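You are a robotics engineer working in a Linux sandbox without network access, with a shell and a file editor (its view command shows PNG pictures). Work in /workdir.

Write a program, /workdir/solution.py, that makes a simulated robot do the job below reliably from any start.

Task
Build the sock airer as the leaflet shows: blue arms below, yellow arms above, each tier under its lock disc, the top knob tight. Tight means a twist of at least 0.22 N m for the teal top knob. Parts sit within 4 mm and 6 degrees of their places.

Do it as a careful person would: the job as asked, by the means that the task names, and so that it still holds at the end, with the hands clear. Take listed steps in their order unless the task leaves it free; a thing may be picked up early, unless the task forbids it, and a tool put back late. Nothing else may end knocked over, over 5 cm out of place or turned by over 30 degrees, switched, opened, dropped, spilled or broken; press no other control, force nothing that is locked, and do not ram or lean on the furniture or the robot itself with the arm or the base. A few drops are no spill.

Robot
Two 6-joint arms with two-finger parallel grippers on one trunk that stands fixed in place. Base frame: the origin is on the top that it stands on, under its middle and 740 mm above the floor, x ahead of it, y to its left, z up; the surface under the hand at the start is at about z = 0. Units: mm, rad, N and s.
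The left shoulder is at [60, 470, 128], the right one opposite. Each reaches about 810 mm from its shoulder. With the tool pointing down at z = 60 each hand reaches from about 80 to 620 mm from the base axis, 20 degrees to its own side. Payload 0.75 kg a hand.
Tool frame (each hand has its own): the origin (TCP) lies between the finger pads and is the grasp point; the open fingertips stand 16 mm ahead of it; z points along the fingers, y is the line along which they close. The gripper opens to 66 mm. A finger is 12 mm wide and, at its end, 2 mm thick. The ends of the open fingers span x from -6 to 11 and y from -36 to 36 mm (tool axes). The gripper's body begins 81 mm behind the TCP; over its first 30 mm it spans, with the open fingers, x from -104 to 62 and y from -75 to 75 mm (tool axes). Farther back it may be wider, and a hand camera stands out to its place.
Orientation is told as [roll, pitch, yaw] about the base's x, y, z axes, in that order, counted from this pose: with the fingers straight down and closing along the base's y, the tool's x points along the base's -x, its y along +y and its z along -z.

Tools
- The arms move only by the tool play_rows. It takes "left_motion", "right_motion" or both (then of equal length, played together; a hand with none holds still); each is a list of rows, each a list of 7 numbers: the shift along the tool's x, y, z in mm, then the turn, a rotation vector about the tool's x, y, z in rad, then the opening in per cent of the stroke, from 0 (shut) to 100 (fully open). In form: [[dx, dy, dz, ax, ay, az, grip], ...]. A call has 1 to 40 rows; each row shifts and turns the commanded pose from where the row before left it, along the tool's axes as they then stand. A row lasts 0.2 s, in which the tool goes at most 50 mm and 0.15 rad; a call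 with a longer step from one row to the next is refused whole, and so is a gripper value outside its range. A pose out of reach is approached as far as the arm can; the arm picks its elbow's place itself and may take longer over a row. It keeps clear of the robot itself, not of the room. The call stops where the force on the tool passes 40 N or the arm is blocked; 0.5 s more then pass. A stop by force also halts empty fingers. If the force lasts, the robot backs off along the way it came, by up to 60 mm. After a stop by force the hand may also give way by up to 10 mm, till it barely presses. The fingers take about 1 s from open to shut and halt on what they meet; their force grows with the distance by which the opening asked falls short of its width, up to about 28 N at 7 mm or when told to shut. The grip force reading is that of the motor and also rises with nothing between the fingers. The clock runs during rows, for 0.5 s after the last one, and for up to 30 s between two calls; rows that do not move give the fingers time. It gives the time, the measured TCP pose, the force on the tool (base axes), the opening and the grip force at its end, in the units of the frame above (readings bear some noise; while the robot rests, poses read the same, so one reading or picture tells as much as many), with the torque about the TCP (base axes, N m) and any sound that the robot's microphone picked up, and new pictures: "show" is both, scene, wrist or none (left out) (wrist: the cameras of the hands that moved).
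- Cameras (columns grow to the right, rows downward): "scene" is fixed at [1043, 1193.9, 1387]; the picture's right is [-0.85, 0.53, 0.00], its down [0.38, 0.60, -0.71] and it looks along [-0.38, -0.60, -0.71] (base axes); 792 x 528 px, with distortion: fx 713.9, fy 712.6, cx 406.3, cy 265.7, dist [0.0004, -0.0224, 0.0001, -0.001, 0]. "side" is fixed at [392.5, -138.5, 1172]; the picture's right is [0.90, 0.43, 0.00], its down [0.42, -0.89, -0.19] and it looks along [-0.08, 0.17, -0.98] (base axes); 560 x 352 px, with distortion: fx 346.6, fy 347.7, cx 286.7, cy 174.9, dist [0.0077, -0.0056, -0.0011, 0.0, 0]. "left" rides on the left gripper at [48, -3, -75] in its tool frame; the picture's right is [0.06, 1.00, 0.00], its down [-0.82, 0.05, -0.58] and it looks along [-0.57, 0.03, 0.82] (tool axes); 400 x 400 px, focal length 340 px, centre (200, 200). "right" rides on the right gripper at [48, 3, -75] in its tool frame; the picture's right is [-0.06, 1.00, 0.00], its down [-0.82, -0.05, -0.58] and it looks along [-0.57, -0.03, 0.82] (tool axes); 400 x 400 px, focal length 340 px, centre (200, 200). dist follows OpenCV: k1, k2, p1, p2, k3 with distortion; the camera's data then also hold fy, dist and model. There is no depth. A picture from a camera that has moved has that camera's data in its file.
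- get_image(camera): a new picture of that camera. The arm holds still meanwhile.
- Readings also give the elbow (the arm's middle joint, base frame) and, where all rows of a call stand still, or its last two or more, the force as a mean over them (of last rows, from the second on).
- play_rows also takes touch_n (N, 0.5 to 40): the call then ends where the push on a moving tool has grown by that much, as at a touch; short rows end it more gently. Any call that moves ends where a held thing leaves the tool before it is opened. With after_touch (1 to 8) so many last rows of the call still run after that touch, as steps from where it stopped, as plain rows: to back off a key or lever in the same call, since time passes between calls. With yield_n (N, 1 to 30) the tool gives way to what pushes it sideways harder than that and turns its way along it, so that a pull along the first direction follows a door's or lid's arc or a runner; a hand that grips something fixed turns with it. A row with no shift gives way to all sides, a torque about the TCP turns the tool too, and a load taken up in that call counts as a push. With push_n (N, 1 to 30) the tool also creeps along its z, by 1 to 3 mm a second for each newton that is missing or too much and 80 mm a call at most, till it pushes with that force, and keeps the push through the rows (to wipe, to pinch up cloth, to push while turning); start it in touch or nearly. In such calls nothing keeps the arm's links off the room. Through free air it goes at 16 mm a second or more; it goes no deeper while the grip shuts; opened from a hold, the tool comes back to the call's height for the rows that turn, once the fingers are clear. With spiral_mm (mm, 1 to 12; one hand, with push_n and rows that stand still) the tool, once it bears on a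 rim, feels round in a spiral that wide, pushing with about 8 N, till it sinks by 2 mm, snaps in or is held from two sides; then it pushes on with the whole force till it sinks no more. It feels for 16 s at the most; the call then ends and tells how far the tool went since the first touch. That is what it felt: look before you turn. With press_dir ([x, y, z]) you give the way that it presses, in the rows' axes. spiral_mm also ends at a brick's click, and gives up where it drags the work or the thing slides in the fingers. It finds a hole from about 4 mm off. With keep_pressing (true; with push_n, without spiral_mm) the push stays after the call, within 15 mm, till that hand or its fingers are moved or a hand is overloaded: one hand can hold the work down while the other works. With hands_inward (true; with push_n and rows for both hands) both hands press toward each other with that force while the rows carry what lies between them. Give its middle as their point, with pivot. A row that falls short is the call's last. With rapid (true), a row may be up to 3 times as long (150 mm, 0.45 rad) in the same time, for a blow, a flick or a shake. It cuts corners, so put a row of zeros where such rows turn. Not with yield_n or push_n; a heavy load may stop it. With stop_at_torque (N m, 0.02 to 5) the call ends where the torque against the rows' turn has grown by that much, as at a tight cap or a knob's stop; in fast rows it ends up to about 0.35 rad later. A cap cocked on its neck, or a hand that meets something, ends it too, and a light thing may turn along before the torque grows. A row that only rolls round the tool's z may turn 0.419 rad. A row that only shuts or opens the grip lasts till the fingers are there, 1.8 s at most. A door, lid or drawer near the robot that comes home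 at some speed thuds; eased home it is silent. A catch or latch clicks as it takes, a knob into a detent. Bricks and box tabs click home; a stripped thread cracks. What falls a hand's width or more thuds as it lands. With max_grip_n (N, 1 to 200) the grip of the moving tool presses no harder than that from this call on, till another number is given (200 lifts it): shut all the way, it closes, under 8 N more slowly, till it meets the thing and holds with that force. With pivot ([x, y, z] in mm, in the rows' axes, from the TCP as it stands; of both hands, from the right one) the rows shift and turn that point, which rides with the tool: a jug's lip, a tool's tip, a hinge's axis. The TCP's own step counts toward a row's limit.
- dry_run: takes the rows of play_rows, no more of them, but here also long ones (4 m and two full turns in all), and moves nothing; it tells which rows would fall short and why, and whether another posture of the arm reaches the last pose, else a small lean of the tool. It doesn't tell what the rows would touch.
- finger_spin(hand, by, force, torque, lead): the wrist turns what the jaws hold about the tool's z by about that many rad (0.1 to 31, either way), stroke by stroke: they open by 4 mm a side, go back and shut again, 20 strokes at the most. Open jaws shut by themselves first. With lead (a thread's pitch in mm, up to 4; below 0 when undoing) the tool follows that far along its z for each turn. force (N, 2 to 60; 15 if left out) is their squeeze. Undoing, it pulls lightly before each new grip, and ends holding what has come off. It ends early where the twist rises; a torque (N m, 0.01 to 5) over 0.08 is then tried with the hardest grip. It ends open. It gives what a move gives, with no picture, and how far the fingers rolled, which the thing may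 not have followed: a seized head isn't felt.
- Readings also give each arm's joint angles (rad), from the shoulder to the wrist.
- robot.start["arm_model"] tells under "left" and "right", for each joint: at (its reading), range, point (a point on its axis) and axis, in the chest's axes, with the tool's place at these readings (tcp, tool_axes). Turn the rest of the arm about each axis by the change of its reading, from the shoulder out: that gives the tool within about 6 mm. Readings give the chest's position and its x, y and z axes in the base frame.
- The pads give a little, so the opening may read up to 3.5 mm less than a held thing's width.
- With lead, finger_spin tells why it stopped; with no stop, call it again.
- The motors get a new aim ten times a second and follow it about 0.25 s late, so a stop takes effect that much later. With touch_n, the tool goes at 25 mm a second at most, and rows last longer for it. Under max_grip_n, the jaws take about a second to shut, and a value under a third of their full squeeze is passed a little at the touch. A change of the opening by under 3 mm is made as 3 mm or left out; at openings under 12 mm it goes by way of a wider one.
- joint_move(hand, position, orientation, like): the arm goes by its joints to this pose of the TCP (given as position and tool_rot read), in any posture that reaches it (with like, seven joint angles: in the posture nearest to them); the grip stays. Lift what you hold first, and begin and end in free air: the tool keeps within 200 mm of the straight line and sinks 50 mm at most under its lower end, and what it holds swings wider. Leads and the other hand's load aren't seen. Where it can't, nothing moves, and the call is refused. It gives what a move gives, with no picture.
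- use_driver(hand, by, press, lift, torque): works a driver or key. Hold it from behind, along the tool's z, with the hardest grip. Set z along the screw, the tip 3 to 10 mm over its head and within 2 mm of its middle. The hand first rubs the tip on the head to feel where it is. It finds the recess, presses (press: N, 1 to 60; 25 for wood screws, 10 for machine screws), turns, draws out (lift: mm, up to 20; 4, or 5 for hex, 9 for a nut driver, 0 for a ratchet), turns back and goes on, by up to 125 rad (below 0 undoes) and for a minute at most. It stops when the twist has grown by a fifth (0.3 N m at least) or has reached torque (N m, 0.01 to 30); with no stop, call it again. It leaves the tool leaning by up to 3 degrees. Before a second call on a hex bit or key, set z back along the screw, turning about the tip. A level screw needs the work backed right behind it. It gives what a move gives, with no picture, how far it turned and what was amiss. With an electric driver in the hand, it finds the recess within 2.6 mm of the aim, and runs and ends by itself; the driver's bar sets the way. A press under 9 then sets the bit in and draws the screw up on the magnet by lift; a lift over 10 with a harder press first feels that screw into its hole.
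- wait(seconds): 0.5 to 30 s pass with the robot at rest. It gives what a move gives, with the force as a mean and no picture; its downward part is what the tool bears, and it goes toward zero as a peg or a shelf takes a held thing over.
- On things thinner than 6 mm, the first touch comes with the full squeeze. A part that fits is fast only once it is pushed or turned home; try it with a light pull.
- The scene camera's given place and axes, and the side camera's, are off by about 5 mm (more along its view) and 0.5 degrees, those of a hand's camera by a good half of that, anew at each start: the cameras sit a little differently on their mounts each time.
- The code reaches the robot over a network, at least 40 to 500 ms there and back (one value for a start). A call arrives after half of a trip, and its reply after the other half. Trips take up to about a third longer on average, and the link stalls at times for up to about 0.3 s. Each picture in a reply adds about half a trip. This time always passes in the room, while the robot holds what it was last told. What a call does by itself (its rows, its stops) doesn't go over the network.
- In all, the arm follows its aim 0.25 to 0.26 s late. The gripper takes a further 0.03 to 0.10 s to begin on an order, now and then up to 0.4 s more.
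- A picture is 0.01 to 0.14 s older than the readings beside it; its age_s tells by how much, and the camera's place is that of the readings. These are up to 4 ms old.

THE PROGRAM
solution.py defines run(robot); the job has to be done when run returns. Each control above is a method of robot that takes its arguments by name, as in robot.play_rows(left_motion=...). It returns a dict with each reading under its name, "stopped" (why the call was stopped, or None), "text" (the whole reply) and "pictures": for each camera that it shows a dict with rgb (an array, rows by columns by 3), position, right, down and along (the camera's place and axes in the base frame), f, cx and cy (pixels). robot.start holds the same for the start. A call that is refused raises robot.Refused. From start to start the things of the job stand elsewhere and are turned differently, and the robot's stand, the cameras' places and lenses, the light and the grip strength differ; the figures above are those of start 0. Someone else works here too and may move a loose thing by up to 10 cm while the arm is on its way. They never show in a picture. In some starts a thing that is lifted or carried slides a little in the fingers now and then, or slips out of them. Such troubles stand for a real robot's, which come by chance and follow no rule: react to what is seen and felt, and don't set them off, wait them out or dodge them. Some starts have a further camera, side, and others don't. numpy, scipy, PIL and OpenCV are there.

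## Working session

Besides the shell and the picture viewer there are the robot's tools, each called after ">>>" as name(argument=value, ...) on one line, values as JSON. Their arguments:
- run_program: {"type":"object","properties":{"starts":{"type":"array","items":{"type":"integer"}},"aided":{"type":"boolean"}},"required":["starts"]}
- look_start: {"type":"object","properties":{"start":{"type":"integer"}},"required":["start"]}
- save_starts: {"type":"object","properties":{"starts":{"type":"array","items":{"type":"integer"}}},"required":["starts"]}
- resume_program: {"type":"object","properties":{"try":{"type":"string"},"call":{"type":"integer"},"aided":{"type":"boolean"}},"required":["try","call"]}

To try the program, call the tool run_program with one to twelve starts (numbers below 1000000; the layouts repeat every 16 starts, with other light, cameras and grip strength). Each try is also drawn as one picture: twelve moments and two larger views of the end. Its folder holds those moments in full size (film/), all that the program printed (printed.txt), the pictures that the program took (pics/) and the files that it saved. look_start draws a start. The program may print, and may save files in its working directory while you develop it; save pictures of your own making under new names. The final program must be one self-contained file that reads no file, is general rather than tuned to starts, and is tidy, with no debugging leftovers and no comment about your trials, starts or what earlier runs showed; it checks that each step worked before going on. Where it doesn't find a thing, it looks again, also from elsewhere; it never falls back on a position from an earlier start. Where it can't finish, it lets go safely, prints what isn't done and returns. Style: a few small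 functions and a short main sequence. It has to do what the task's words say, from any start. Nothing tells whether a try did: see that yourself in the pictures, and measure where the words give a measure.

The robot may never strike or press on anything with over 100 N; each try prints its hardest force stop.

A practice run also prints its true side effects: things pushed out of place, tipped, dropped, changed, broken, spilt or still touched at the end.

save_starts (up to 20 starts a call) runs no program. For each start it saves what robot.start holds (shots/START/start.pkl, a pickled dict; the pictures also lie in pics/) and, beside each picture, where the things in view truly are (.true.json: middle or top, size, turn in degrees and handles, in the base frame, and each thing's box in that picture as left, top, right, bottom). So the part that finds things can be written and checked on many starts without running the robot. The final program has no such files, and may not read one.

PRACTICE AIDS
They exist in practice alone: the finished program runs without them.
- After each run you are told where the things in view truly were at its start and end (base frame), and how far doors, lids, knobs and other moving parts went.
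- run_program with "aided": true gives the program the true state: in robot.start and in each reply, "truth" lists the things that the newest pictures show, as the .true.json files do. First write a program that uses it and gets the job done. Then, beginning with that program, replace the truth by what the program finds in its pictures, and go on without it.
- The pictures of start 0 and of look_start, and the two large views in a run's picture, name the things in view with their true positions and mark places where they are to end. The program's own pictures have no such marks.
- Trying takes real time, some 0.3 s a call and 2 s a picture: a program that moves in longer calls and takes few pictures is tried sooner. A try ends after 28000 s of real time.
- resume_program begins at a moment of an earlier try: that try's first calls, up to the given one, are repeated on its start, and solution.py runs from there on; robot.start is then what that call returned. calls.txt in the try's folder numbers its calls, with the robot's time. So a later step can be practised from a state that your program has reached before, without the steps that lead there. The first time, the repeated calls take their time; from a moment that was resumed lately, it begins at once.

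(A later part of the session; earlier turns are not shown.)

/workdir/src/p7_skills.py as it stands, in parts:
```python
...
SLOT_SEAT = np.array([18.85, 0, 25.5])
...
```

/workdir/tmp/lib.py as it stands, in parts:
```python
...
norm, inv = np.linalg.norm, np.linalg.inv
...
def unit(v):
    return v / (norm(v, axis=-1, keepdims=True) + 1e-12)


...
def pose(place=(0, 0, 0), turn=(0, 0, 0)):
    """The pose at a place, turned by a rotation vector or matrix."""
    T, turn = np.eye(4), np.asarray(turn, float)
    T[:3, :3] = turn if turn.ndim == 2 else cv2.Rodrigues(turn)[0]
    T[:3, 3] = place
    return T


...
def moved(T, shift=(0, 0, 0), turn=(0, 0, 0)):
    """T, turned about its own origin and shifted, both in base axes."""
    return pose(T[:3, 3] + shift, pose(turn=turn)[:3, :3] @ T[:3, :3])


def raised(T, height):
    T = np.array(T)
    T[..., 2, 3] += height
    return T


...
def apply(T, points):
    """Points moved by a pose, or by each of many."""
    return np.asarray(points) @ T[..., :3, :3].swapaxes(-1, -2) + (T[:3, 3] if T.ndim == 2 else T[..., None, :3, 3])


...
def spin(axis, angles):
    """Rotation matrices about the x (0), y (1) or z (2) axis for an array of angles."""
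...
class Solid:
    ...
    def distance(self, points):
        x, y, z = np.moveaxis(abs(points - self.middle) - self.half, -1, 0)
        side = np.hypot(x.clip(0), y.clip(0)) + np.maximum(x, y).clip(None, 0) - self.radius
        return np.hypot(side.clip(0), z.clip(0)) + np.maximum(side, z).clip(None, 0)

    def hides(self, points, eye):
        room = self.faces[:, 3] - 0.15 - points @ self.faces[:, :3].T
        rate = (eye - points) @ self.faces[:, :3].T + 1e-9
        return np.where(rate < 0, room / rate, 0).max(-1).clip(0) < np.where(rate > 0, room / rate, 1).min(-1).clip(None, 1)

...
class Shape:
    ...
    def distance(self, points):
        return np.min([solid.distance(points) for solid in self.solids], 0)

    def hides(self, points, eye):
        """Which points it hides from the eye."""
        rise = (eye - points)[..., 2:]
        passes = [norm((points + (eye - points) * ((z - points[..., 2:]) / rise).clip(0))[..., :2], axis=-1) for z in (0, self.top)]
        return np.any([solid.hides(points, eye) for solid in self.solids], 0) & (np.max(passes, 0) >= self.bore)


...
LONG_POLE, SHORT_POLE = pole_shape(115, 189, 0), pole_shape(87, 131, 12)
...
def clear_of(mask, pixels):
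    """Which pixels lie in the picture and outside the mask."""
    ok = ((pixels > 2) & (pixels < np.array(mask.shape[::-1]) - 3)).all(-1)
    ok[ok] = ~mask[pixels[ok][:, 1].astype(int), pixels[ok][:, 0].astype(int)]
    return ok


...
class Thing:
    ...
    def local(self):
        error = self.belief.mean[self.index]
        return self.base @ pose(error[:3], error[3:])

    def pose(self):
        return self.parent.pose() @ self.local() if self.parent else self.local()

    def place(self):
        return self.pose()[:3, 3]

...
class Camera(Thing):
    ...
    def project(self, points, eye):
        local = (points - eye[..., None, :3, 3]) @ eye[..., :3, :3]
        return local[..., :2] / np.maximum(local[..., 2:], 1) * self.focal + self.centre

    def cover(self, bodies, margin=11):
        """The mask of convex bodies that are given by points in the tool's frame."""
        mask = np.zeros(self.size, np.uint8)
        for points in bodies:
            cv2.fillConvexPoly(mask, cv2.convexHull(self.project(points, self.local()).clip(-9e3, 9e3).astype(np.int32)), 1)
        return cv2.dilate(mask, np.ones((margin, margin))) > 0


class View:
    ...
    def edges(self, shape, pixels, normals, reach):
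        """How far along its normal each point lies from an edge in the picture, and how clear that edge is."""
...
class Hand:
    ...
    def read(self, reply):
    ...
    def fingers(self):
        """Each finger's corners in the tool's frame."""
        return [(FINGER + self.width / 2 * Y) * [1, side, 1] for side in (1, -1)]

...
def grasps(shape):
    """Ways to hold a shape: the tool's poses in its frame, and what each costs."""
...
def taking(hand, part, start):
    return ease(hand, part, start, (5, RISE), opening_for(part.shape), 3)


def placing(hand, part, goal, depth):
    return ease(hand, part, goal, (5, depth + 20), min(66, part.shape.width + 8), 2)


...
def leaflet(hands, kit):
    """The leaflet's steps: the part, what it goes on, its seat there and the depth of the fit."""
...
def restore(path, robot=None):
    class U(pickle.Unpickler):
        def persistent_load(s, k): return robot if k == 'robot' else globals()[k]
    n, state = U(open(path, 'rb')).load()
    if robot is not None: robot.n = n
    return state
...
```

View /workdir/tmp/a.png

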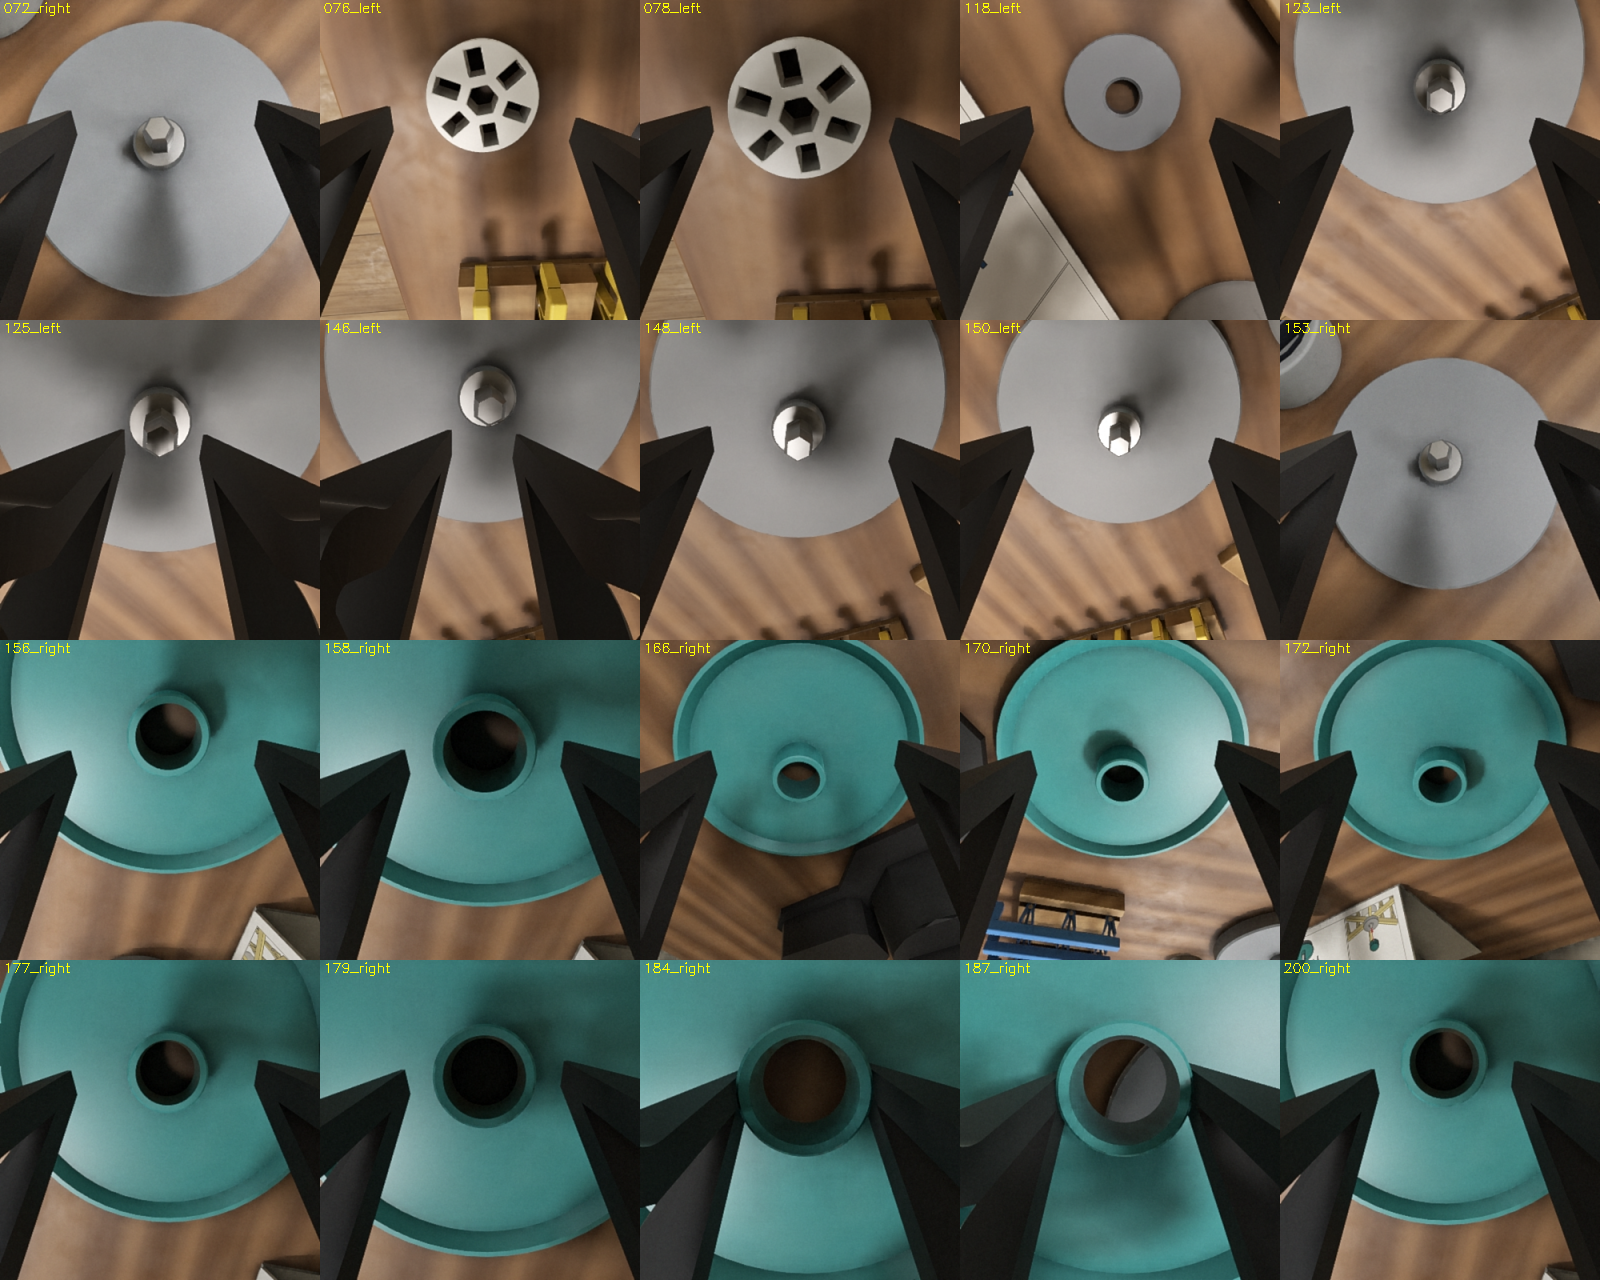

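```bash
cd /workdir; cat dev/lib.py | head -30; cat > dev/an33.py <<'EOF'
import glob,re,numpy as np
rows=[]
for f in sorted(glob.glob('runs/03[0-9]*/notes.txt')+glob.glob('runs/028*/notes.txt')):
    cur=None
    for l in open(f):
        if ' PLAN ' in l:
            cur=None
            if ' arm ' in l:
                m=re.findall(r'\[([^\]]*)\]',l); g=np.array(m[1].split(),float); x=np.array(m[2].split(),float)
                lean=float(l.split(']')[2].split('[')[0]); cost=float(l.split()[5])
                cur=dict(f=f[5:16],n=m[0],name=l.split()[2],g=g,x=x,lean=lean,cost=cost,peek=[],wr=0,res=None); rows.append(cur)
        elif cur is not None:
            if ' peek ' in l: cur['peek'].append(float(l.split()[-1]))
            if 'WRIGGLE' in l: cur['wr']+=1
            if 'TROUBLE' in l and not cur['res']: cur['res']=l.split('TROUBLE')[1].strip()
rows=[r for r in rows if r['peek']]
print(len(rows))
import collections
c=collections.defaultdict(list)
for r in rows: c[(r['name'],tuple(np.round(r['g']).astype(int).tolist()),tuple(np.round(r['x'],1).tolist()))].append(r)
for k,v in sorted(c.items()): print(k,len(v),'peek %.2f min %.2f'%(np.mean([r['peek'][0] for r in v]),min(r['peek'][0] for r in v)),'wr %.2f'%np.mean([r['wr']>0 for r in v]),'again %d'%sum(len(r['peek'])>1 for r in v),'cost %.1f'%np.mean([r['cost'] for r in v]),[r['res'][-12:] for r in v if r['res'] and 'slipped' not in r['res']])
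EOF
python3 dev/an33.py
```

```text
import glob,sys,pickle,os
for f in sorted(glob.glob('/workdir/src/p*.py'))+['/workdir/dev/dbg.py']: exec(compile(open(f).read(),f,'exec'))
DBG['dir']='/workdir/tmp'
def rect(v,T,xr,yr,k=6,grid=10):
    """rectify onto plane T (x right, y up)"""
    xs=np.arange(xr[0],xr[1],1/k); ys=np.arange(yr[1],yr[0],-1/k)
    P=np.stack([*np.meshgrid(xs,ys),np.zeros((len(ys),len(xs)))],-1)
    u=v.project(apply(T,P),v.camera.pose()).astype(np.float32)
    im=cv2.remap(v.rgb[...,::-1].copy(),u[...,0],u[...,1],cv2.INTER_CUBIC)
    for x in range(int(np.ceil(xr[0]/grid))*grid,int(xr[1]),grid):
        c=int(round((x-xr[0])*k)); im[::4,c]=(0,255,255); cv2.putText(im,str(x),(c+1,10),0,0.35,(0,255,255),1)
    for y in range(int(np.ceil(yr[0]/grid))*grid,int(yr[1]),grid):
        c=min(int(round((yr[1]-y)*k)),len(im)-1); im[c,::4]=(0,255,255); cv2.putText(im,str(y),(1,c-2),0,0.35,(0,255,255),1)
    return im
def load_views_old(run):
    L=records(f'{run}/rec.pkl'); rp=Replay(f'{run}/rec.pkl')
    B=Belief(); H={s:Hand(rp,B,s) for s in ('left','right')}
    m,c=pickle.load(open(f'{run}/belief.pkl','rb')); n=len(B.mean); B.mean=m[:n]
    names=sorted(os.path.basename(f)[:-4] for f in glob.glob(f'{run}/pics/*.png'))[4:]
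    views={}
    for i,(name,kw,r) in enumerate(L[1:]):
        if isinstance(r,str): continue
        if name!='get_image':
            for h in H.values(): h.motors=None; h.read(r)
        else:
            s=kw['camera']; cam=Thing.__new__(Thing); P=H[s].camera.pose(); cam.pose=(lambda P:lambda:P)(P); cam.belief=B; cam.name=s
            v=View(r['pictures'][s],cam); v.hands={k:h.pose() for k,h in H.items()}; v.truth=r.get('truth'); v.width=H[s].width
            views[int(names[len(views)][:3])]=v
    return views
def side_plane(v,c):
595
('blue', (7, 0, 13), (0.9, -0.0, 0.5)) 13 peek 0.99 min 0.96 wr 0.00 again 0 cost 1.5 []
('blue', (9, 0, 15), (0.9, -0.0, 0.3)) 37 peek 1.00 min 0.96 wr 0.08 again 1 cost 1.2 []
('blue', (13, 0, 16), (1.0, -0.0, 0.0)) 12 peek 0.55 min 0.27 wr 0.08 again 0 cost 1.1 [' see the hub', ' see the hub', ' see the hub']
('blue', (15, 0, 17), (-0.9, 0.0, -0.3)) 21 peek 0.88 min 0.67 wr 0.05 again 0 cost 1.3 []
('blue', (15, 0, 17), (1.0, -0.0, -0.2)) 2 peek 1.00 min 1.00 wr 0.00 again 0 cost 1.2 []
('blue', (17, 0, 17), (-1.0, 0.0, -0.2)) 44 peek 0.93 min 0.86 wr 0.02 again 1 cost 1.1 []
('blue', (19, 0, 16), (-1.0, 0.0, 0.0)) 9 peek 1.00 min 0.96 wr 0.00 again 0 cost 0.9 []
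('blue', (21, 0, 16), (-1.0, 0.0, 0.2)) 82 peek 1.00 min 0.96 wr 0.00 again 0 cost 0.6 [' on its seat', ' on its seat']
('blue', (23, 0, 15), (-0.9, 0.0, 0.3)) 58 peek 1.00 min 0.95 wr 0.00 again 0 cost 0.9 []
('blue', (23, 0, 17), (-0.9, 0.0, -0.3)) 8 peek 0.64 min 0.54 wr 0.38 again 0 cost 1.6 []
('blue', (25, 0, 13), (-0.9, 0.0, 0.5)) 2 peek 0.99 min 0.99 wr 0.00 again 0 cost 1.1 []
('blue', (25, 0, 17), (-1.0, 0.0, -0.2)) 10 peek 0.76 min 0.60 wr 0.00 again 0 cost 1.1 []
('blue', (31, 0, 15), (-0.9, 0.0, 0.3)) 3 peek 1.00 min 1.00 wr 0.00 again 0 cost 1.0 []
('blue', (43, 0, 16), (-0.9, 0.0, -0.5)) 1 peek 0.00 min 0.00 wr 0.00 again 0 cost 2.3 []
('blue', (56, 0, 12), (-0.8, 0.0, 0.6)) 1 peek 1.00 min 1.00 wr 0.00 again 0 cost 2.3 []
('yellow', (5, 0, 10), (0.6, -0.0, 0.8)) 7 peek 0.56 min 0.54 wr 0.29 again 1 cost 3.0 ['where it was', 'where it was', 'where it was', 'where it was', 'where it was', 'where it was']
('yellow', (6, 0, 12), (0.8, -0.0, 0.6)) 15 peek 0.86 min 0.79 wr 0.00 again 0 cost 2.0 []
('yellow', (7, 0, 13), (0.9, -0.0, 0.5)) 29 peek 0.99 min 0.93 wr 0.14 again 1 cost 1.5 []
('yellow', (9, 0, 15), (0.9, -0.0, 0.3)) 27 peek 1.00 min 0.99 wr 0.00 again 0 cost 1.2 []
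('yellow', (13, 0, 16), (-0.9, 0.0, -0.5)) 3 peek 0.56 min 0.46 wr 0.00 again 0 cost 1.9 [' see the hub']
('yellow', (14, 0, 12), (0.8, -0.0, 0.6)) 5 peek 0.62 min 0.57 wr 0.00 again 0 cost 2.2 ['et something']
('yellow', (15, 0, 13), (0.9, -0.0, 0.5)) 1 peek 0.82 min 0.82 wr 0.00 again 0 cost 1.9 []
('yellow', (15, 0, 17), (-0.9, 0.0, -0.3)) 21 peek 0.86 min 0.76 wr 0.00 again 1 cost 1.3 []
('yellow', (15, 0, 17), (1.0, -0.0, -0.2)) 4 peek 0.80 min 0.57 wr 0.00 again 0 cost 1.4 []
('yellow', (17, 0, 15), (0.9, -0.0, 0.3)) 2 peek 0.98 min 0.95 wr 0.50 again 1 cost 1.3 []
('yellow', (17, 0, 17), (0.9, -0.0, -0.3)) 8 peek 1.00 min 0.98 wr 0.00 again 0 cost 1.5 []
('yellow', (21, 0, 16), (-1.0, 0.0, 0.2)) 6 peek 0.83 min 0.64 wr 0.00 again 0 cost 1.0 []
('yellow', (21, 0, 16), (-0.9, 0.0, -0.5)) 18 peek 0.51 min 0.46 wr 0.00 again 0 cost 1.8 []
('yellow', (23, 0, 10), (0.6, -0.0, 0.8)) 1 peek 0.51 min 0.51 wr 0.00 again 0 cost 3.0 ['where it was']
('yellow', (23, 0, 15), (-0.9, 0.0, 0.3)) 67 peek 0.99 min 0.93 wr 0.00 again 0 cost 0.8 []
('yellow', (24, 0, 12), (0.8, -0.0, 0.6)) 11 peek 0.51 min 0.43 wr 0.09 again 0 cost 2.5 []
('yellow', (25, 0, 13), (-0.9, 0.0, 0.5)) 27 peek 0.99 min 0.96 wr 0.00 again 0 cost 1.3 []
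('yellow', (25, 0, 13), (0.9, -0.0, 0.5)) 8 peek 0.61 min 0.52 wr 0.12 again 1 cost 1.8 []
('yellow', (26, 0, 12), (-0.8, 0.0, 0.6)) 15 peek 0.99 min 0.99 wr 0.00 again 0 cost 1.5 []
('yellow', (27, 0, 10), (-0.6, 0.0, 0.8)) 8 peek 1.00 min 0.99 wr 0.00 again 0 cost 2.1 []
('yellow', (31, 0, 15), (-0.9, 0.0, 0.3)) 1 peek 1.00 min 1.00 wr 0.00 again 0 cost 1.2 []
('yellow', (31, 0, 16), (-0.9, 0.0, -0.5)) 4 peek 0.40 min 0.31 wr 0.00 again 0 cost 2.1 []
('yellow', (36, 0, 12), (0.8, -0.0, 0.6)) 1 peek 0.36 min 0.36 wr 0.00 again 0 cost 2.6 []
('yellow', (37, 0, 13), (0.9, -0.0, 0.5)) 2 peek 0.48 min 0.48 wr 0.00 again 0 cost 2.4 []
('yellow', (49, 0, 10), (0.6, -0.0, 0.8)) 1 peek 0.18 min 0.18 wr 0.00 again 0 cost 3.5 []
```

```bash
cd /workdir; cat >> dev/an33.py <<'EOF'
print()
for r in rows:
    if r['peek'][0]<0.5 or r['cost']>2.6: print(r['f'],r['n'],r['name'],r['g'].round(),r['x'].round(1),round(r['cost'],1),np.round(r['peek'],2),r['wr'],r['res'])
EOF
python3 dev/an33.py | sed -n '/^$/,$p'; grep -E ' site | PLAN |FOOT' runs/039_start75/notes.txt | cut -c1-200; ls runs/039_start75/*.pkl | tr '\n' ' '
```

```text
028_start32 340 blue [13.  0. 16.] [ 1. -0.  0.] 1.1 [0.31] 0 cannot see the hub
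028_start33 391 blue [13.  0. 16.] [ 1. -0.  0.] 1.1 [0.3] 0 cannot see the hub
028_start33 415 blue [13.  0. 16.] [ 1. -0.  0.] 1.2 [0.29] 0 cannot see the hub
028_start34 442 yellow [21.  0. 16.] [-0.9  0.  -0.5] 1.7 [0.49] 0 None
028_start39 684 yellow [13.  0. 16.] [-0.9  0.  -0.5] 2.0 [0.46] 0 cannot see the hub
030_start45 472 yellow [31.  0. 16.] [-0.9  0.  -0.5] 2.1 [0.39] 0 None
030_start45 502 yellow [31.  0. 16.] [-0.9  0.  -0.5] 2.1 [0.31] 0 None
030_start46 493 yellow [24.  0. 12.] [ 0.8 -0.   0.6] 2.1 [0.46] 0 None
033_start45 470 yellow [31.  0. 16.] [-0.9  0.  -0.5] 2.0 [0.38] 0 None
033_start49 328 blue [13.  0. 16.] [ 1. -0.  0.] 1.1 [0.27] 0 None
033_start49 540 yellow [27. -0. 10.] [-0.6  0.   0.8] 2.6 [1.] 0 None
033_start51 498 yellow [37.  0. 13.] [ 0.9 -0.   0.5] 2.5 [0.48] 0 None
037_start62 508 yellow [ 5.  0. 10.] [ 0.6 -0.   0.8] 2.6 [0.56] 1 None
037_start67 722 yellow [23.  0. 10.] [ 0.6 -0.   0.8] 3.0 [0.51] 0 the hub is not where it was
037_start67 755 yellow [ 5.  0. 10.] [ 0.6 -0.   0.8] 3.1 [0.56] 0 the hub is not where it was
037_start67 835 yellow [ 5.  0. 10.] [ 0.6 -0.   0.8] 3.0 [0.56] 0 the hub is not where it was
037_start67 868 yellow [ 5.  0. 10.] [ 0.6 -0.   0.8] 4.9 [0.56] 0 the hub is not where it was
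038_start67 548 yellow [49.  0. 10.] [ 0.6 -0.   0.8] 3.5 [0.18] 0 None
039_start73 505 yellow [24.  0. 12.] [ 0.8 -0.   0.6] 2.7 [0.54] 0 None
039_start74 569 yellow [24.  0. 12.] [ 0.8 -0.   0.6] 2.5 [0.48] 3 None
039_start75 256 blue [43.  0. 16.] [-0.9  0.  -0.5] 2.3 [0.] 0 None
039_start76 498 yellow [24.  0. 12.] [ 0.8 -0.   0.6] 2.7 [0.5] 0 None
039_start77 496 yellow [21.  0. 16.] [-0.9  0.  -0.5] 1.9 [0.46] 0 None
039_start78 541 yellow [37.  0. 13.] [ 0.9 -0.   0.5] 2.4 [0.49] 0 None
039_start78 568 yellow [36.  0. 12.] [ 0.8 -0.   0.6] 2.6 [0.36] 0 None
039_start79 507 yellow [24.  0. 12.] [ 0.8 -0.   0.6] 2.5 [0.43] 0 None
039_start81 479 yellow [21.  0. 16.] [-0.9  0.  -0.5] 1.8 [0.46] 0 None
039_start81 547 yellow [24.  0. 12.] [ 0.8 -0.   0.6] 2.5 [0.43] 0 None
039_start82 1133 yellow [24.  0. 12.] [ 0.8 -0.   0.6] 3.0 [0.45] 0 None
[53] site [229.7   27.08] -26 [0.9 0.1 0.  1.5 1.5 1.9 1.  0.6 0.6 0.3 1.8 2.  3.  1.8 0.7 0.9] 18.625704184691074
[53] site [175. -10.] 30 [0.6 0.1 0.  0.9 0.7 0.7 0.6 0.6 0.8 0.4 2.  2.4 3.4 2.  0.8 1. ] 17.205501349652156
[53] site [175.  20.] 30 [0.6 0.1 0.  1.1 1.1 1.  0.6 0.6 0.9 0.3 1.8 1.8 2.5 1.4 0.7 0.9] 15.49647517617277
[53] site [175.  50.] 30 [0.3 0.1 0.  1.5 1.6 2.1 0.7 0.6 1.  0.2 1.3 1.4 1.8 1.2 0.7 0.9] 15.376552908292085
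[53] site [175.  80.] 30 [0.3 0.1 0.  2.3 2.6 3.5 1.3 0.7 1.1 0.1 1.1 1.2 1.5 1.1 0.7 0.8] 18.377631632948667
[53] site [205. -40.] 30 [ 0.6  0.1  0.1  0.7  0.7  0.6  0.6  0.6  0.7  0.7  2.6  3.4 12.  12.   1.2  1. ] 37.67109463815518
[53] site [205. -10.] 30 [ 0.6  0.1  0.1  1.   0.9  0.7  0.6  0.6  0.7  0.6  2.4  2.4 12.  12.   0.9  0.9] 36.3729216743789
[53] site [205.  20.] 30 [0.6 0.1 0.  1.2 1.2 1.2 0.6 0.6 0.8 0.3 1.8 1.9 3.  1.8 0.7 0.8] 16.717652220182206
[53] site [205.  50.] 30 [0.6 0.1 0.  1.6 1.8 2.6 1.  0.6 0.8 0.2 1.4 1.5 2.  1.6 0.7 0.7] 17.19470363316665
[53] site [205.  80.] 30 [0.9 0.2 0.  2.4 2.9 4.1 1.9 0.7 0.9 0.2 1.3 1.3 1.6 1.3 0.7 0.7] 20.866187195430367
[53] PLAN lock disc left 0.38051234818419777 [-0.   -5.04 17.81] 10.000000000000012 [0.   0.98 0.17]
[74] FOOT [229.85  27.18   0.14] -25.83242844581338 [175.  50.   0.] 29.999999999999996
[74] PLAN foot left 0.006241994704502677 [ 0.    5.04 56.3 ] 10.000000000000012 [-0.   -0.98  0.17]
[97] FOOT [143.25  42.17   0.02] -34.923400268607324 [175.  50.   0.] 29.999999999999996
[97] PLAN foot left 0.006105322425827254 [ 0.    5.04 56.3 ] 10.000000000000012 [-0.   -0.98  0.17]
[115] FOOT [173.13  50.27   0.01] -32.887829016791414 [175.  50.   0.] 29.999999999999996
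[120] PLAN dish right 0.13006993623208044 [-2.52  4.36 27.3 ] 10.000000000000012 [ 0.49 -0.85  0.17]
[149] PLAN long pole left 0.017294163952189707 [  4.36  -2.52 182.3 ] 10.000000000000012 [-0.85  0.49  0.17]
[178] PLAN hub left 0.10945636748337764 [-4.36  2.52 23.3 ] 10.00000000000005 [ 0.85 -0.49  0.17]
[205] PLAN blue arm right 1.5193099504006684 [22.71  0.   16.8 ] 19.999999999999993 [-0.94  0.   -0.34]
[231] PLAN blue arm right 1.6249441348144447 [22.71  0.   16.8 ] 19.999999999999993 [-0.94  0.   -0.34]
[256] PLAN blue arm right 2.3457084161444928 [42.6   0.   16.39] 29.99999999999999 [-0.87  0.   -0.5 ]
[280] PLAN blue arm right 0.7267582348509606 [22.92 -0.   14.75] 19.999999999999993 [-0.94  0.    0.34]
[308] PLAN blue arm right 0.6082602640203898 [21.04 -0.   15.8 ] 10.000000000000012 [-0.98  0.    0.17]
[335] PLAN blue arm right 1.0572098205391465 [22.92 -0.   14.75] 19.999999999999993 [-0.94  0.    0.34]
[360] PLAN lock disc left 0.31395184819053634 [-0.   -5.04 17.81] 10.000000000000012 [0.   0.98 0.17]
[389] PLAN short pole left 0.16007078758174242 [  0.     6.92 123.25] 19.999999999999993 [-0.   -0.94  0.34]
[415] PLAN hub left 0.2344200227595043 [ 1.79 -6.69 22.25] 19.999999999999993 [-0.24  0.91  0.34]
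[443] PLAN yellow arm left 1.3325489152357455 [14.71  0.   16.8 ] 19.999999999999993 [-0.94  0.   -0.34]
[475] PLAN yellow arm left 1.3393845410165583 [17.08  0.   14.75] 19.999999999999993 [ 0.94 -0.    0.34]
[503] PLAN yellow arm left 1.8256837215377932 [25.4   0.   13.39] 29.99999999999999 [ 0.87 -0.    0.5 ]
[532] PLAN yellow arm left 1.2120724465795218 [24.6  -0.   13.39] 29.99999999999999 [-0.87  0.    0.5 ]
[561] PLAN yellow arm left 0.6907080905825597 [22.92 -0.   14.75] 19.999999999999993 [-0.94  0.    0.34]
[590] PLAN yellow arm left 0.871556913874772 [22.92 -0.   14.75] 19.999999999999993 [-0.94  0.    0.34]
[619] PLAN lock disc left 0.5764389737853722 [ 0.    8.6  16.54] 29.99999999999999 [-0.   -0.87  0.5 ]
[650] PLAN knob left 0.8508811866905437 [ 8.31 -2.23 18.89] 29.99999999999999 [-0.84  0.22  0.5 ]
runs/039_start75/ck0050.pkl runs/039_start75/ck0120.pkl runs/039_start75/ck0149.pkl runs/039_start75/ck0178.pkl runs/039_start75/ck0205.pkl runs/039_start75/ck0231.pkl runs/039_start75/ck0256.pkl runs/039_start75/ck0280.pkl runs/039_start75/ck0308.pkl runs/039_start75/ck0335.pkl runs/039_start75/ck0360.pkl runs/039_start75/ck0389.pkl runs/039_start75/ck0415.pkl runs/039_start75/ck0443.pkl runs/039_start75/ck0475.pkl runs/039_start75/ck0503.pkl runs/039_start75/ck0532.pkl runs/039_start75/ck0561.pkl runs/039_start75/ck0590.pkl runs/039_start75/ck0619.pkl runs/039_start75/ck0650.pkl runs/039_start75/ck0849.pkl 
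```

```bash
cd /workdir; cat > dev/an34.py <<'EOF'
exec(open('/workdir/dev/lib.py').read())
hands,kit,done=restore('runs/039_start75/ck0256.pkl')
for part,base,seat,depth in leaflet(hands,kit):
    if part.parent is not base: break
poses,costs=grasps(part.shape); goal=base.pose()@seat
for hand in hands:
    a,b=taking(hand,part,part.pose())[0],placing(hand,part,goal,depth)[0]
    for k in np.argsort(costs+a+b if hand.side=='right' else costs+b)[:12]:
        print(hand.side,poses[k][:3,3].round(),poses[k][:3,0].round(1),'%.1f %.1f %.1f = %.1f'%(costs[k],a[k],b[k],costs[k]+a[k]+b[k]),'lens-pole %.0f'%LONG_POLE.distance(apply(poses[k],np.array([48,0,-75.]))+SLOT_SEAT+115*Z))
hand=hands[1]; hand.width=9
def best(T,local,shape,xs,ys):
    yaw=np.arctan2(T[1,0],T[0,0])
    shifts = np.array(list(itertools.product(xs, ys, (0, 20, 45, 80))), float)
    poses = np.array([moved(T, shift) for shift in shifts @ spin(2, yaw).T])
    eyes, points = poses @ hand.camera.local(), apply(base.pose(), base.shape.edges[-1][:, :3])
    shown = clear_of(hand.camera.cover(hand.fingers()), hand.camera.project(points, eyes))
    back, wider = inv(poses @ local), points + 2 * unit((points - base.place()) * [1, 1, 0])
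    shown &= ~shape.hides(apply(back, wider), (back @ eyes)[:, None, :3, 3])
    c=5*(1-shown.mean(1))+norm(shifts,axis=1)/60
    return '%s %.2f c%.1f'%(shifts[c.argmin()],shown.mean(1)[c.argmin()],c.min())
for k in range(72):
    g=poses[k]; T=raised(goal,40)@g
    print(g[:3,3].round(),g[:3,0].round(1),best(T,inv(g),part.shape,np.arange(-60,31,10),np.arange(-50,51,10)),'|',best(T,inv(g),part.shape,np.arange(-120,91,10),np.arange(-50,51,10)))
EOF
python3 dev/an34.py
```

```text
left [21. -0. 16.] [-1.   0.   0.2] 0.4 inf 0.2 = inf lens-pole 50
left [23. -0. 15.] [-0.9  0.   0.3] 0.5 inf 0.1 = inf lens-pole 57
left [19. -0. 16.] [-1.  0.  0.] 0.5 inf 0.2 = inf lens-pole 44
left [29. -0. 16.] [-1.   0.   0.2] 0.6 inf 0.1 = inf lens-pole 51
left [27. -0. 16.] [-1.  0.  0.] 0.6 inf 0.1 = inf lens-pole 44
left [31. -0. 15.] [-0.9  0.   0.3] 0.7 inf 0.1 = inf lens-pole 60
left [25. -0. 13.] [-0.9  0.   0.5] 0.7 inf 0.1 = inf lens-pole 65
left [39. -0. 16.] [-1.   0.   0.2] 0.9 inf 0.0 = inf lens-pole 54
left [37. -0. 16.] [-1.  0.  0.] 0.9 inf 0.0 = inf lens-pole 44
left [33. -0. 13.] [-0.9  0.   0.5] 0.9 inf 0.1 = inf lens-pole 69
left [41. -0. 15.] [-0.9  0.   0.3] 0.9 inf 0.0 = inf lens-pole 65
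left [25. -0. 17.] [-1.   0.  -0.2] 0.8 inf 0.1 = inf lens-pole 37
right [43.  0. 16.] [-0.9  0.  -0.5] 2.1 0.0 0.2 = 2.3 lens-pole 15
right [31.  0. 16.] [-0.9  0.  -0.5] 2.1 0.0 0.3 = 2.4 lens-pole 25
right [51.  0. 13.] [ 0.9 -0.   0.5] 2.2 0.0 0.2 = 2.4 lens-pole 88
right [37.  0. 13.] [ 0.9 -0.   0.5] 2.3 0.0 0.2 = 2.5 lens-pole 77
right [25.  0. 13.] [ 0.9 -0.   0.5] 2.5 0.0 0.2 = 2.8 lens-pole 70
right [57.  0. 16.] [-0.9  0.  -0.5] 2.4 0.0 0.4 = 2.8 lens-pole 9
right [50.  0. 12.] [ 0.8 -0.   0.6] 2.7 0.0 0.2 = 2.8 lens-pole 74
right [21.  0. 16.] [-0.9  0.  -0.5] 2.6 0.0 0.3 = 2.9 lens-pole 35
right [15.  0. 17.] [-0.9  0.  -0.3] 2.0 0.0 0.8 = 2.9 lens-pole 39
right [17.  0. 15.] [ 0.9 -0.   0.3] 2.3 0.0 0.6 = 3.0 lens-pole 74
right [36.  0. 12.] [ 0.8 -0.   0.6] 2.8 0.0 0.2 = 3.0 lens-pole 65
right [72.  0. 12.] [ 0.8 -0.   0.6] 3.1 0.0 0.2 = 3.3 lens-pole 90
[13.  0. 16.] [-0.9  0.  -0.5] [ 30. -30.   0.] 0.80 c1.7 | [ 50. -40.   0.] 1.00 c1.1
[15.  0. 17.] [-0.9  0.  -0.3] [ 30. -40.   0.] 0.93 c1.2 | [40. 30.  0.] 0.99 c0.9
[17. -0. 17.] [-1.   0.  -0.2] [ 30. -40.   0.] 1.00 c0.8 | [ 30. -40.   0.] 1.00 c0.8
[19. -0. 16.] [-1.  0.  0.] [ 30. -40.   0.] 1.00 c0.8 | [ 30. -40.   0.] 1.00 c0.8
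[21. -0. 16.] [-1.   0.   0.2] [20. 30.  0.] 0.99 c0.7 | [20. 30.  0.] 0.99 c0.7
[23. -0. 15.] [-0.9  0.   0.3] [10. 30.  0.] 0.99 c0.6 | [10. 30.  0.] 0.99 c0.6
[25. -0. 13.] [-0.9  0.   0.5] [ 0. 30.  0.] 0.99 c0.6 | [ 0. 30.  0.] 0.99 c0.6
[26. -0. 12.] [-0.8  0.   0.6] [-10.  30.   0.] 0.99 c0.6 | [-10.  30.   0.] 0.99 c0.6
[27. -0. 10.] [-0.6  0.   0.8] [-20.  30.   0.] 0.99 c0.7 | [-20.  30.   0.] 0.99 c0.7
[19. -0. 16.] [ 0.9 -0.  -0.5] [-10.  30.   0.] 0.98 c0.6 | [-10.  30.   0.] 0.98 c0.6
[17. -0. 17.] [ 0.9 -0.  -0.3] [-20.  30.   0.] 0.98 c0.7 | [-20.  30.   0.] 0.98 c0.7
[15.  0. 17.] [ 1.  -0.  -0.2] [-30.  30.   0.] 0.99 c0.8 | [-30.  30.   0.] 0.99 c0.8
[13.  0. 16.] [ 1. -0.  0.] [-40.  30.   0.] 0.99 c0.9 | [-40.  30.   0.] 0.99 c0.9
[11.  0. 16.] [ 1.  -0.   0.2] [-50.  30.   0.] 1.00 c1.0 | [-50.  30.   0.] 1.00 c1.0
[ 9.  0. 15.] [ 0.9 -0.   0.3] [-60.  30.   0.] 1.00 c1.1 | [-60.  30.   0.] 1.00 c1.1
[ 7.  0. 13.] [ 0.9 -0.   0.5] [-60. -50.   0.] 1.00 c1.3 | [-70.  30.   0.] 1.00 c1.3
[ 6.  0. 12.] [ 0.8 -0.   0.6] [-60.  50.   0.] 0.88 c1.9 | [-70.  40.   0.] 1.00 c1.3
[ 5.  0. 10.] [ 0.6 -0.   0.8] [20.  0. 45.] 0.73 c2.2 | [-80.  40.   0.] 1.00 c1.5
[21.  0. 16.] [-0.9  0.  -0.5] [ 30. -30.   0.] 0.55 c3.0 | [ 50. -40.   0.] 1.00 c1.1
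[23.  0. 17.] [-0.9  0.  -0.3] [ 30. -40.   0.] 0.70 c2.3 | [ 50. -40.   0.] 1.00 c1.1
[25. -0. 17.] [-1.   0.  -0.2] [ 30. -40.   0.] 0.92 c1.3 | [ 40. -40.   0.] 1.00 c0.9
[27. -0. 16.] [-1.  0.  0.] [ 30. -40.   0.] 1.00 c0.8 | [ 30. -40.   0.] 1.00 c0.8
[29. -0. 16.] [-1.   0.   0.2] [ 20. -40.  20.] 1.00 c0.8 | [ 20. -40.  20.] 1.00 c0.8
[31. -0. 15.] [-0.9  0.   0.3] [20. 30.  0.] 0.98 c0.7 | [20. 30.  0.] 0.98 c0.7
[33. -0. 13.] [-0.9  0.   0.5] [10. 30.  0.] 0.98 c0.6 | [10. 30.  0.] 0.98 c0.6
[34. -0. 12.] [-0.8  0.   0.6] [-10.  30.   0.] 0.99 c0.6 | [-10.  30.   0.] 0.99 c0.6
[35. -0. 10.] [-0.6  0.   0.8] [-10.  30.   0.] 0.98 c0.6 | [-10.  30.   0.] 0.98 c0.6
[27. -0. 16.] [ 0.9 -0.  -0.5] [-10.  30.   0.] 0.98 c0.6 | [-10.  30.   0.] 0.98 c0.6
[25. -0. 17.] [ 0.9 -0.  -0.3] [-10.  30.  20.] 0.98 c0.7 | [-10.  30.  20.] 0.98 c0.7
[23.  0. 17.] [ 1.  -0.  -0.2] [-40.  30.   0.] 1.00 c0.8 | [-40.  30.   0.] 1.00 c0.8
[21.  0. 16.] [ 1. -0.  0.] [-40.  30.  20.] 0.99 c1.0 | [-40.  30.  20.] 0.99 c1.0
[19.  0. 16.] [ 1.  -0.   0.2] [-60.  30.   0.] 1.00 c1.1 | [-60.  30.   0.] 1.00 c1.1
[17.  0. 15.] [ 0.9 -0.   0.3] [-60. -50.   0.] 1.00 c1.3 | [-60. -50.   0.] 1.00 c1.3
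[15.  0. 13.] [ 0.9 -0.   0.5] [-60.  50.   0.] 0.90 c1.8 | [-70.  40.   0.] 1.00 c1.3
[14.  0. 12.] [ 0.8 -0.   0.6] [30.  0. 20.] 0.71 c2.0 | [-80.  40.   0.] 1.00 c1.5
[13.  0. 10.] [ 0.6 -0.   0.8] [20.  0. 45.] 0.74 c2.1 | [-90. -40.   0.] 1.00 c1.6
[31.  0. 16.] [-0.9  0.  -0.5] [ 30. -40.   0.] 0.46 c3.5 | [ 60. -40.   0.] 1.00 c1.2
[33.  0. 17.] [-0.9  0.  -0.3] [30. 30.  0.] 0.49 c3.3 | [ 60. -40.   0.] 1.00 c1.2
[35. -0. 17.] [-1.   0.  -0.2] [ 30. -40.   0.] 0.64 c2.6 | [ 50. -40.   0.] 1.00 c1.1
[37. -0. 16.] [-1.  0.  0.] [ 30. -40.   0.] 0.86 c1.5 | [ 40. -40.   0.] 1.00 c0.9
[39. -0. 16.] [-1.   0.   0.2] [ 30. -40.  20.] 1.00 c0.9 | [ 30. -40.  20.] 1.00 c0.9
[41. -0. 15.] [-0.9  0.   0.3] [ 20. -40.  20.] 1.00 c0.8 | [ 20. -40.  20.] 1.00 c0.8
[43. -0. 13.] [-0.9  0.   0.5] [20. 30.  0.] 0.98 c0.7 | [20. 30.  0.] 0.98 c0.7
[44. -0. 12.] [-0.8  0.   0.6] [ 0. 30.  0.] 0.98 c0.6 | [ 0. 30.  0.] 0.98 c0.6
[45. -0. 10.] [-0.6  0.   0.8] [ 0. 30.  0.] 0.98 c0.6 | [ 0. 30.  0.] 0.98 c0.6
[37. -0. 16.] [ 0.9 -0.  -0.5] [-20.  30.   0.] 0.98 c0.7 | [-20.  30.   0.] 0.98 c0.7
[35. -0. 17.] [ 0.9 -0.  -0.3] [-20.  30.  20.] 0.98 c0.8 | [-20.  30.  20.] 0.98 c0.8
[33.  0. 17.] [ 1.  -0.  -0.2] [-30.  40.  20.] 0.99 c1.0 | [-30.  40.  20.] 0.99 c1.0
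[31.  0. 16.] [ 1. -0.  0.] [-50.  30.  20.] 0.99 c1.1 | [-50.  30.  20.] 0.99 c1.1
[29.  0. 16.] [ 1.  -0.   0.2] [-60.  40.  20.] 1.00 c1.2 | [-60.  40.  20.] 1.00 c1.2
[27.  0. 15.] [ 0.9 -0.   0.3] [-60.  50.  20.] 0.87 c2.0 | [-70. -50.   0.] 1.00 c1.4
[25.  0. 13.] [ 0.9 -0.   0.5] [ 30. -10.   0.] 0.67 c2.2 | [-80.  40.   0.] 1.00 c1.5
[24.  0. 12.] [ 0.8 -0.   0.6] [30.  0. 45.] 0.79 c2.0 | [-90.  40.   0.] 1.00 c1.6
[23.  0. 10.] [ 0.6 -0.   0.8] [ 20. -10.  80.] 0.86 c2.1 | [-100.  -40.    0.] 1.00 c1.8
[43.  0. 16.] [-0.9  0.  -0.5] [0. 0. 0.] 0.00 c5.0 | [ 80. -40.   0.] 1.00 c1.5
[45.  0. 17.] [-0.9  0.  -0.3] [ 30. -30.   0.] 0.29 c4.3 | [ 70. -40.   0.] 1.00 c1.3
[47. -0. 17.] [-1.   0.  -0.2] [ 30. -40.   0.] 0.49 c3.4 | [ 60. -40.   0.] 1.00 c1.2
[49. -0. 16.] [-1.  0.  0.] [30. 30.  0.] 0.49 c3.3 | [ 60. -40.   0.] 1.00 c1.2
[51. -0. 16.] [-1.   0.   0.2] [ 30. -50.  45.] 0.89 c1.8 | [ 50. -40.   0.] 1.00 c1.1
[53. -0. 15.] [-0.9  0.   0.3] [ 30. -40.  20.] 1.00 c0.9 | [ 30. -40.  20.] 1.00 c0.9
[55. -0. 13.] [-0.9  0.   0.5] [20. 30. 20.] 0.98 c0.8 | [20. 30. 20.] 0.98 c0.8
[56. -0. 12.] [-0.8  0.   0.6] [ 10. -40.   0.] 1.00 c0.7 | [ 10. -40.   0.] 1.00 c0.7
[57. -0. 10.] [-0.6  0.   0.8] [ 0. 30.  0.] 0.98 c0.6 | [ 0. 30.  0.] 0.98 c0.6
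[49. -0. 16.] [ 0.9 -0.  -0.5] [-10.  40.  20.] 1.00 c0.8 | [-10.  40.  20.] 1.00 c0.8
[47. -0. 17.] [ 0.9 -0.  -0.3] [-30. -40.  20.] 1.00 c0.9 | [-30. -40.  20.] 1.00 c0.9
[45.  0. 17.] [ 1.  -0.  -0.2] [-50. -40.  20.] 1.00 c1.1 | [-50. -40.  20.] 1.00 c1.1
[43.  0. 16.] [ 1. -0.  0.] [-60.  40.  20.] 1.00 c1.2 | [-60.  40.  20.] 1.00 c1.2
[41.  0. 16.] [ 1.  -0.   0.2] [-60.  50.  45.] 0.98 c1.6 | [-80.  30.   0.] 1.00 c1.4
[39.  0. 15.] [ 0.9 -0.   0.3] [ 30. -10.   0.] 0.61 c2.5 | [-80.  50.   0.] 1.00 c1.6
[37.  0. 13.] [ 0.9 -0.   0.5] [ 30. -10.  20.] 0.64 c2.4 | [-90.  50.   0.] 1.00 c1.7
[36.  0. 12.] [ 0.8 -0.   0.6] [10.  0. 20.] 0.57 c2.5 | [-100.   40.    0.] 1.00 c1.8
[35.  0. 10.] [ 0.6 -0.   0.8] [  0. -10.  45.] 0.56 c3.0 | [-110.   40.    0.] 1.00 c2.0
```

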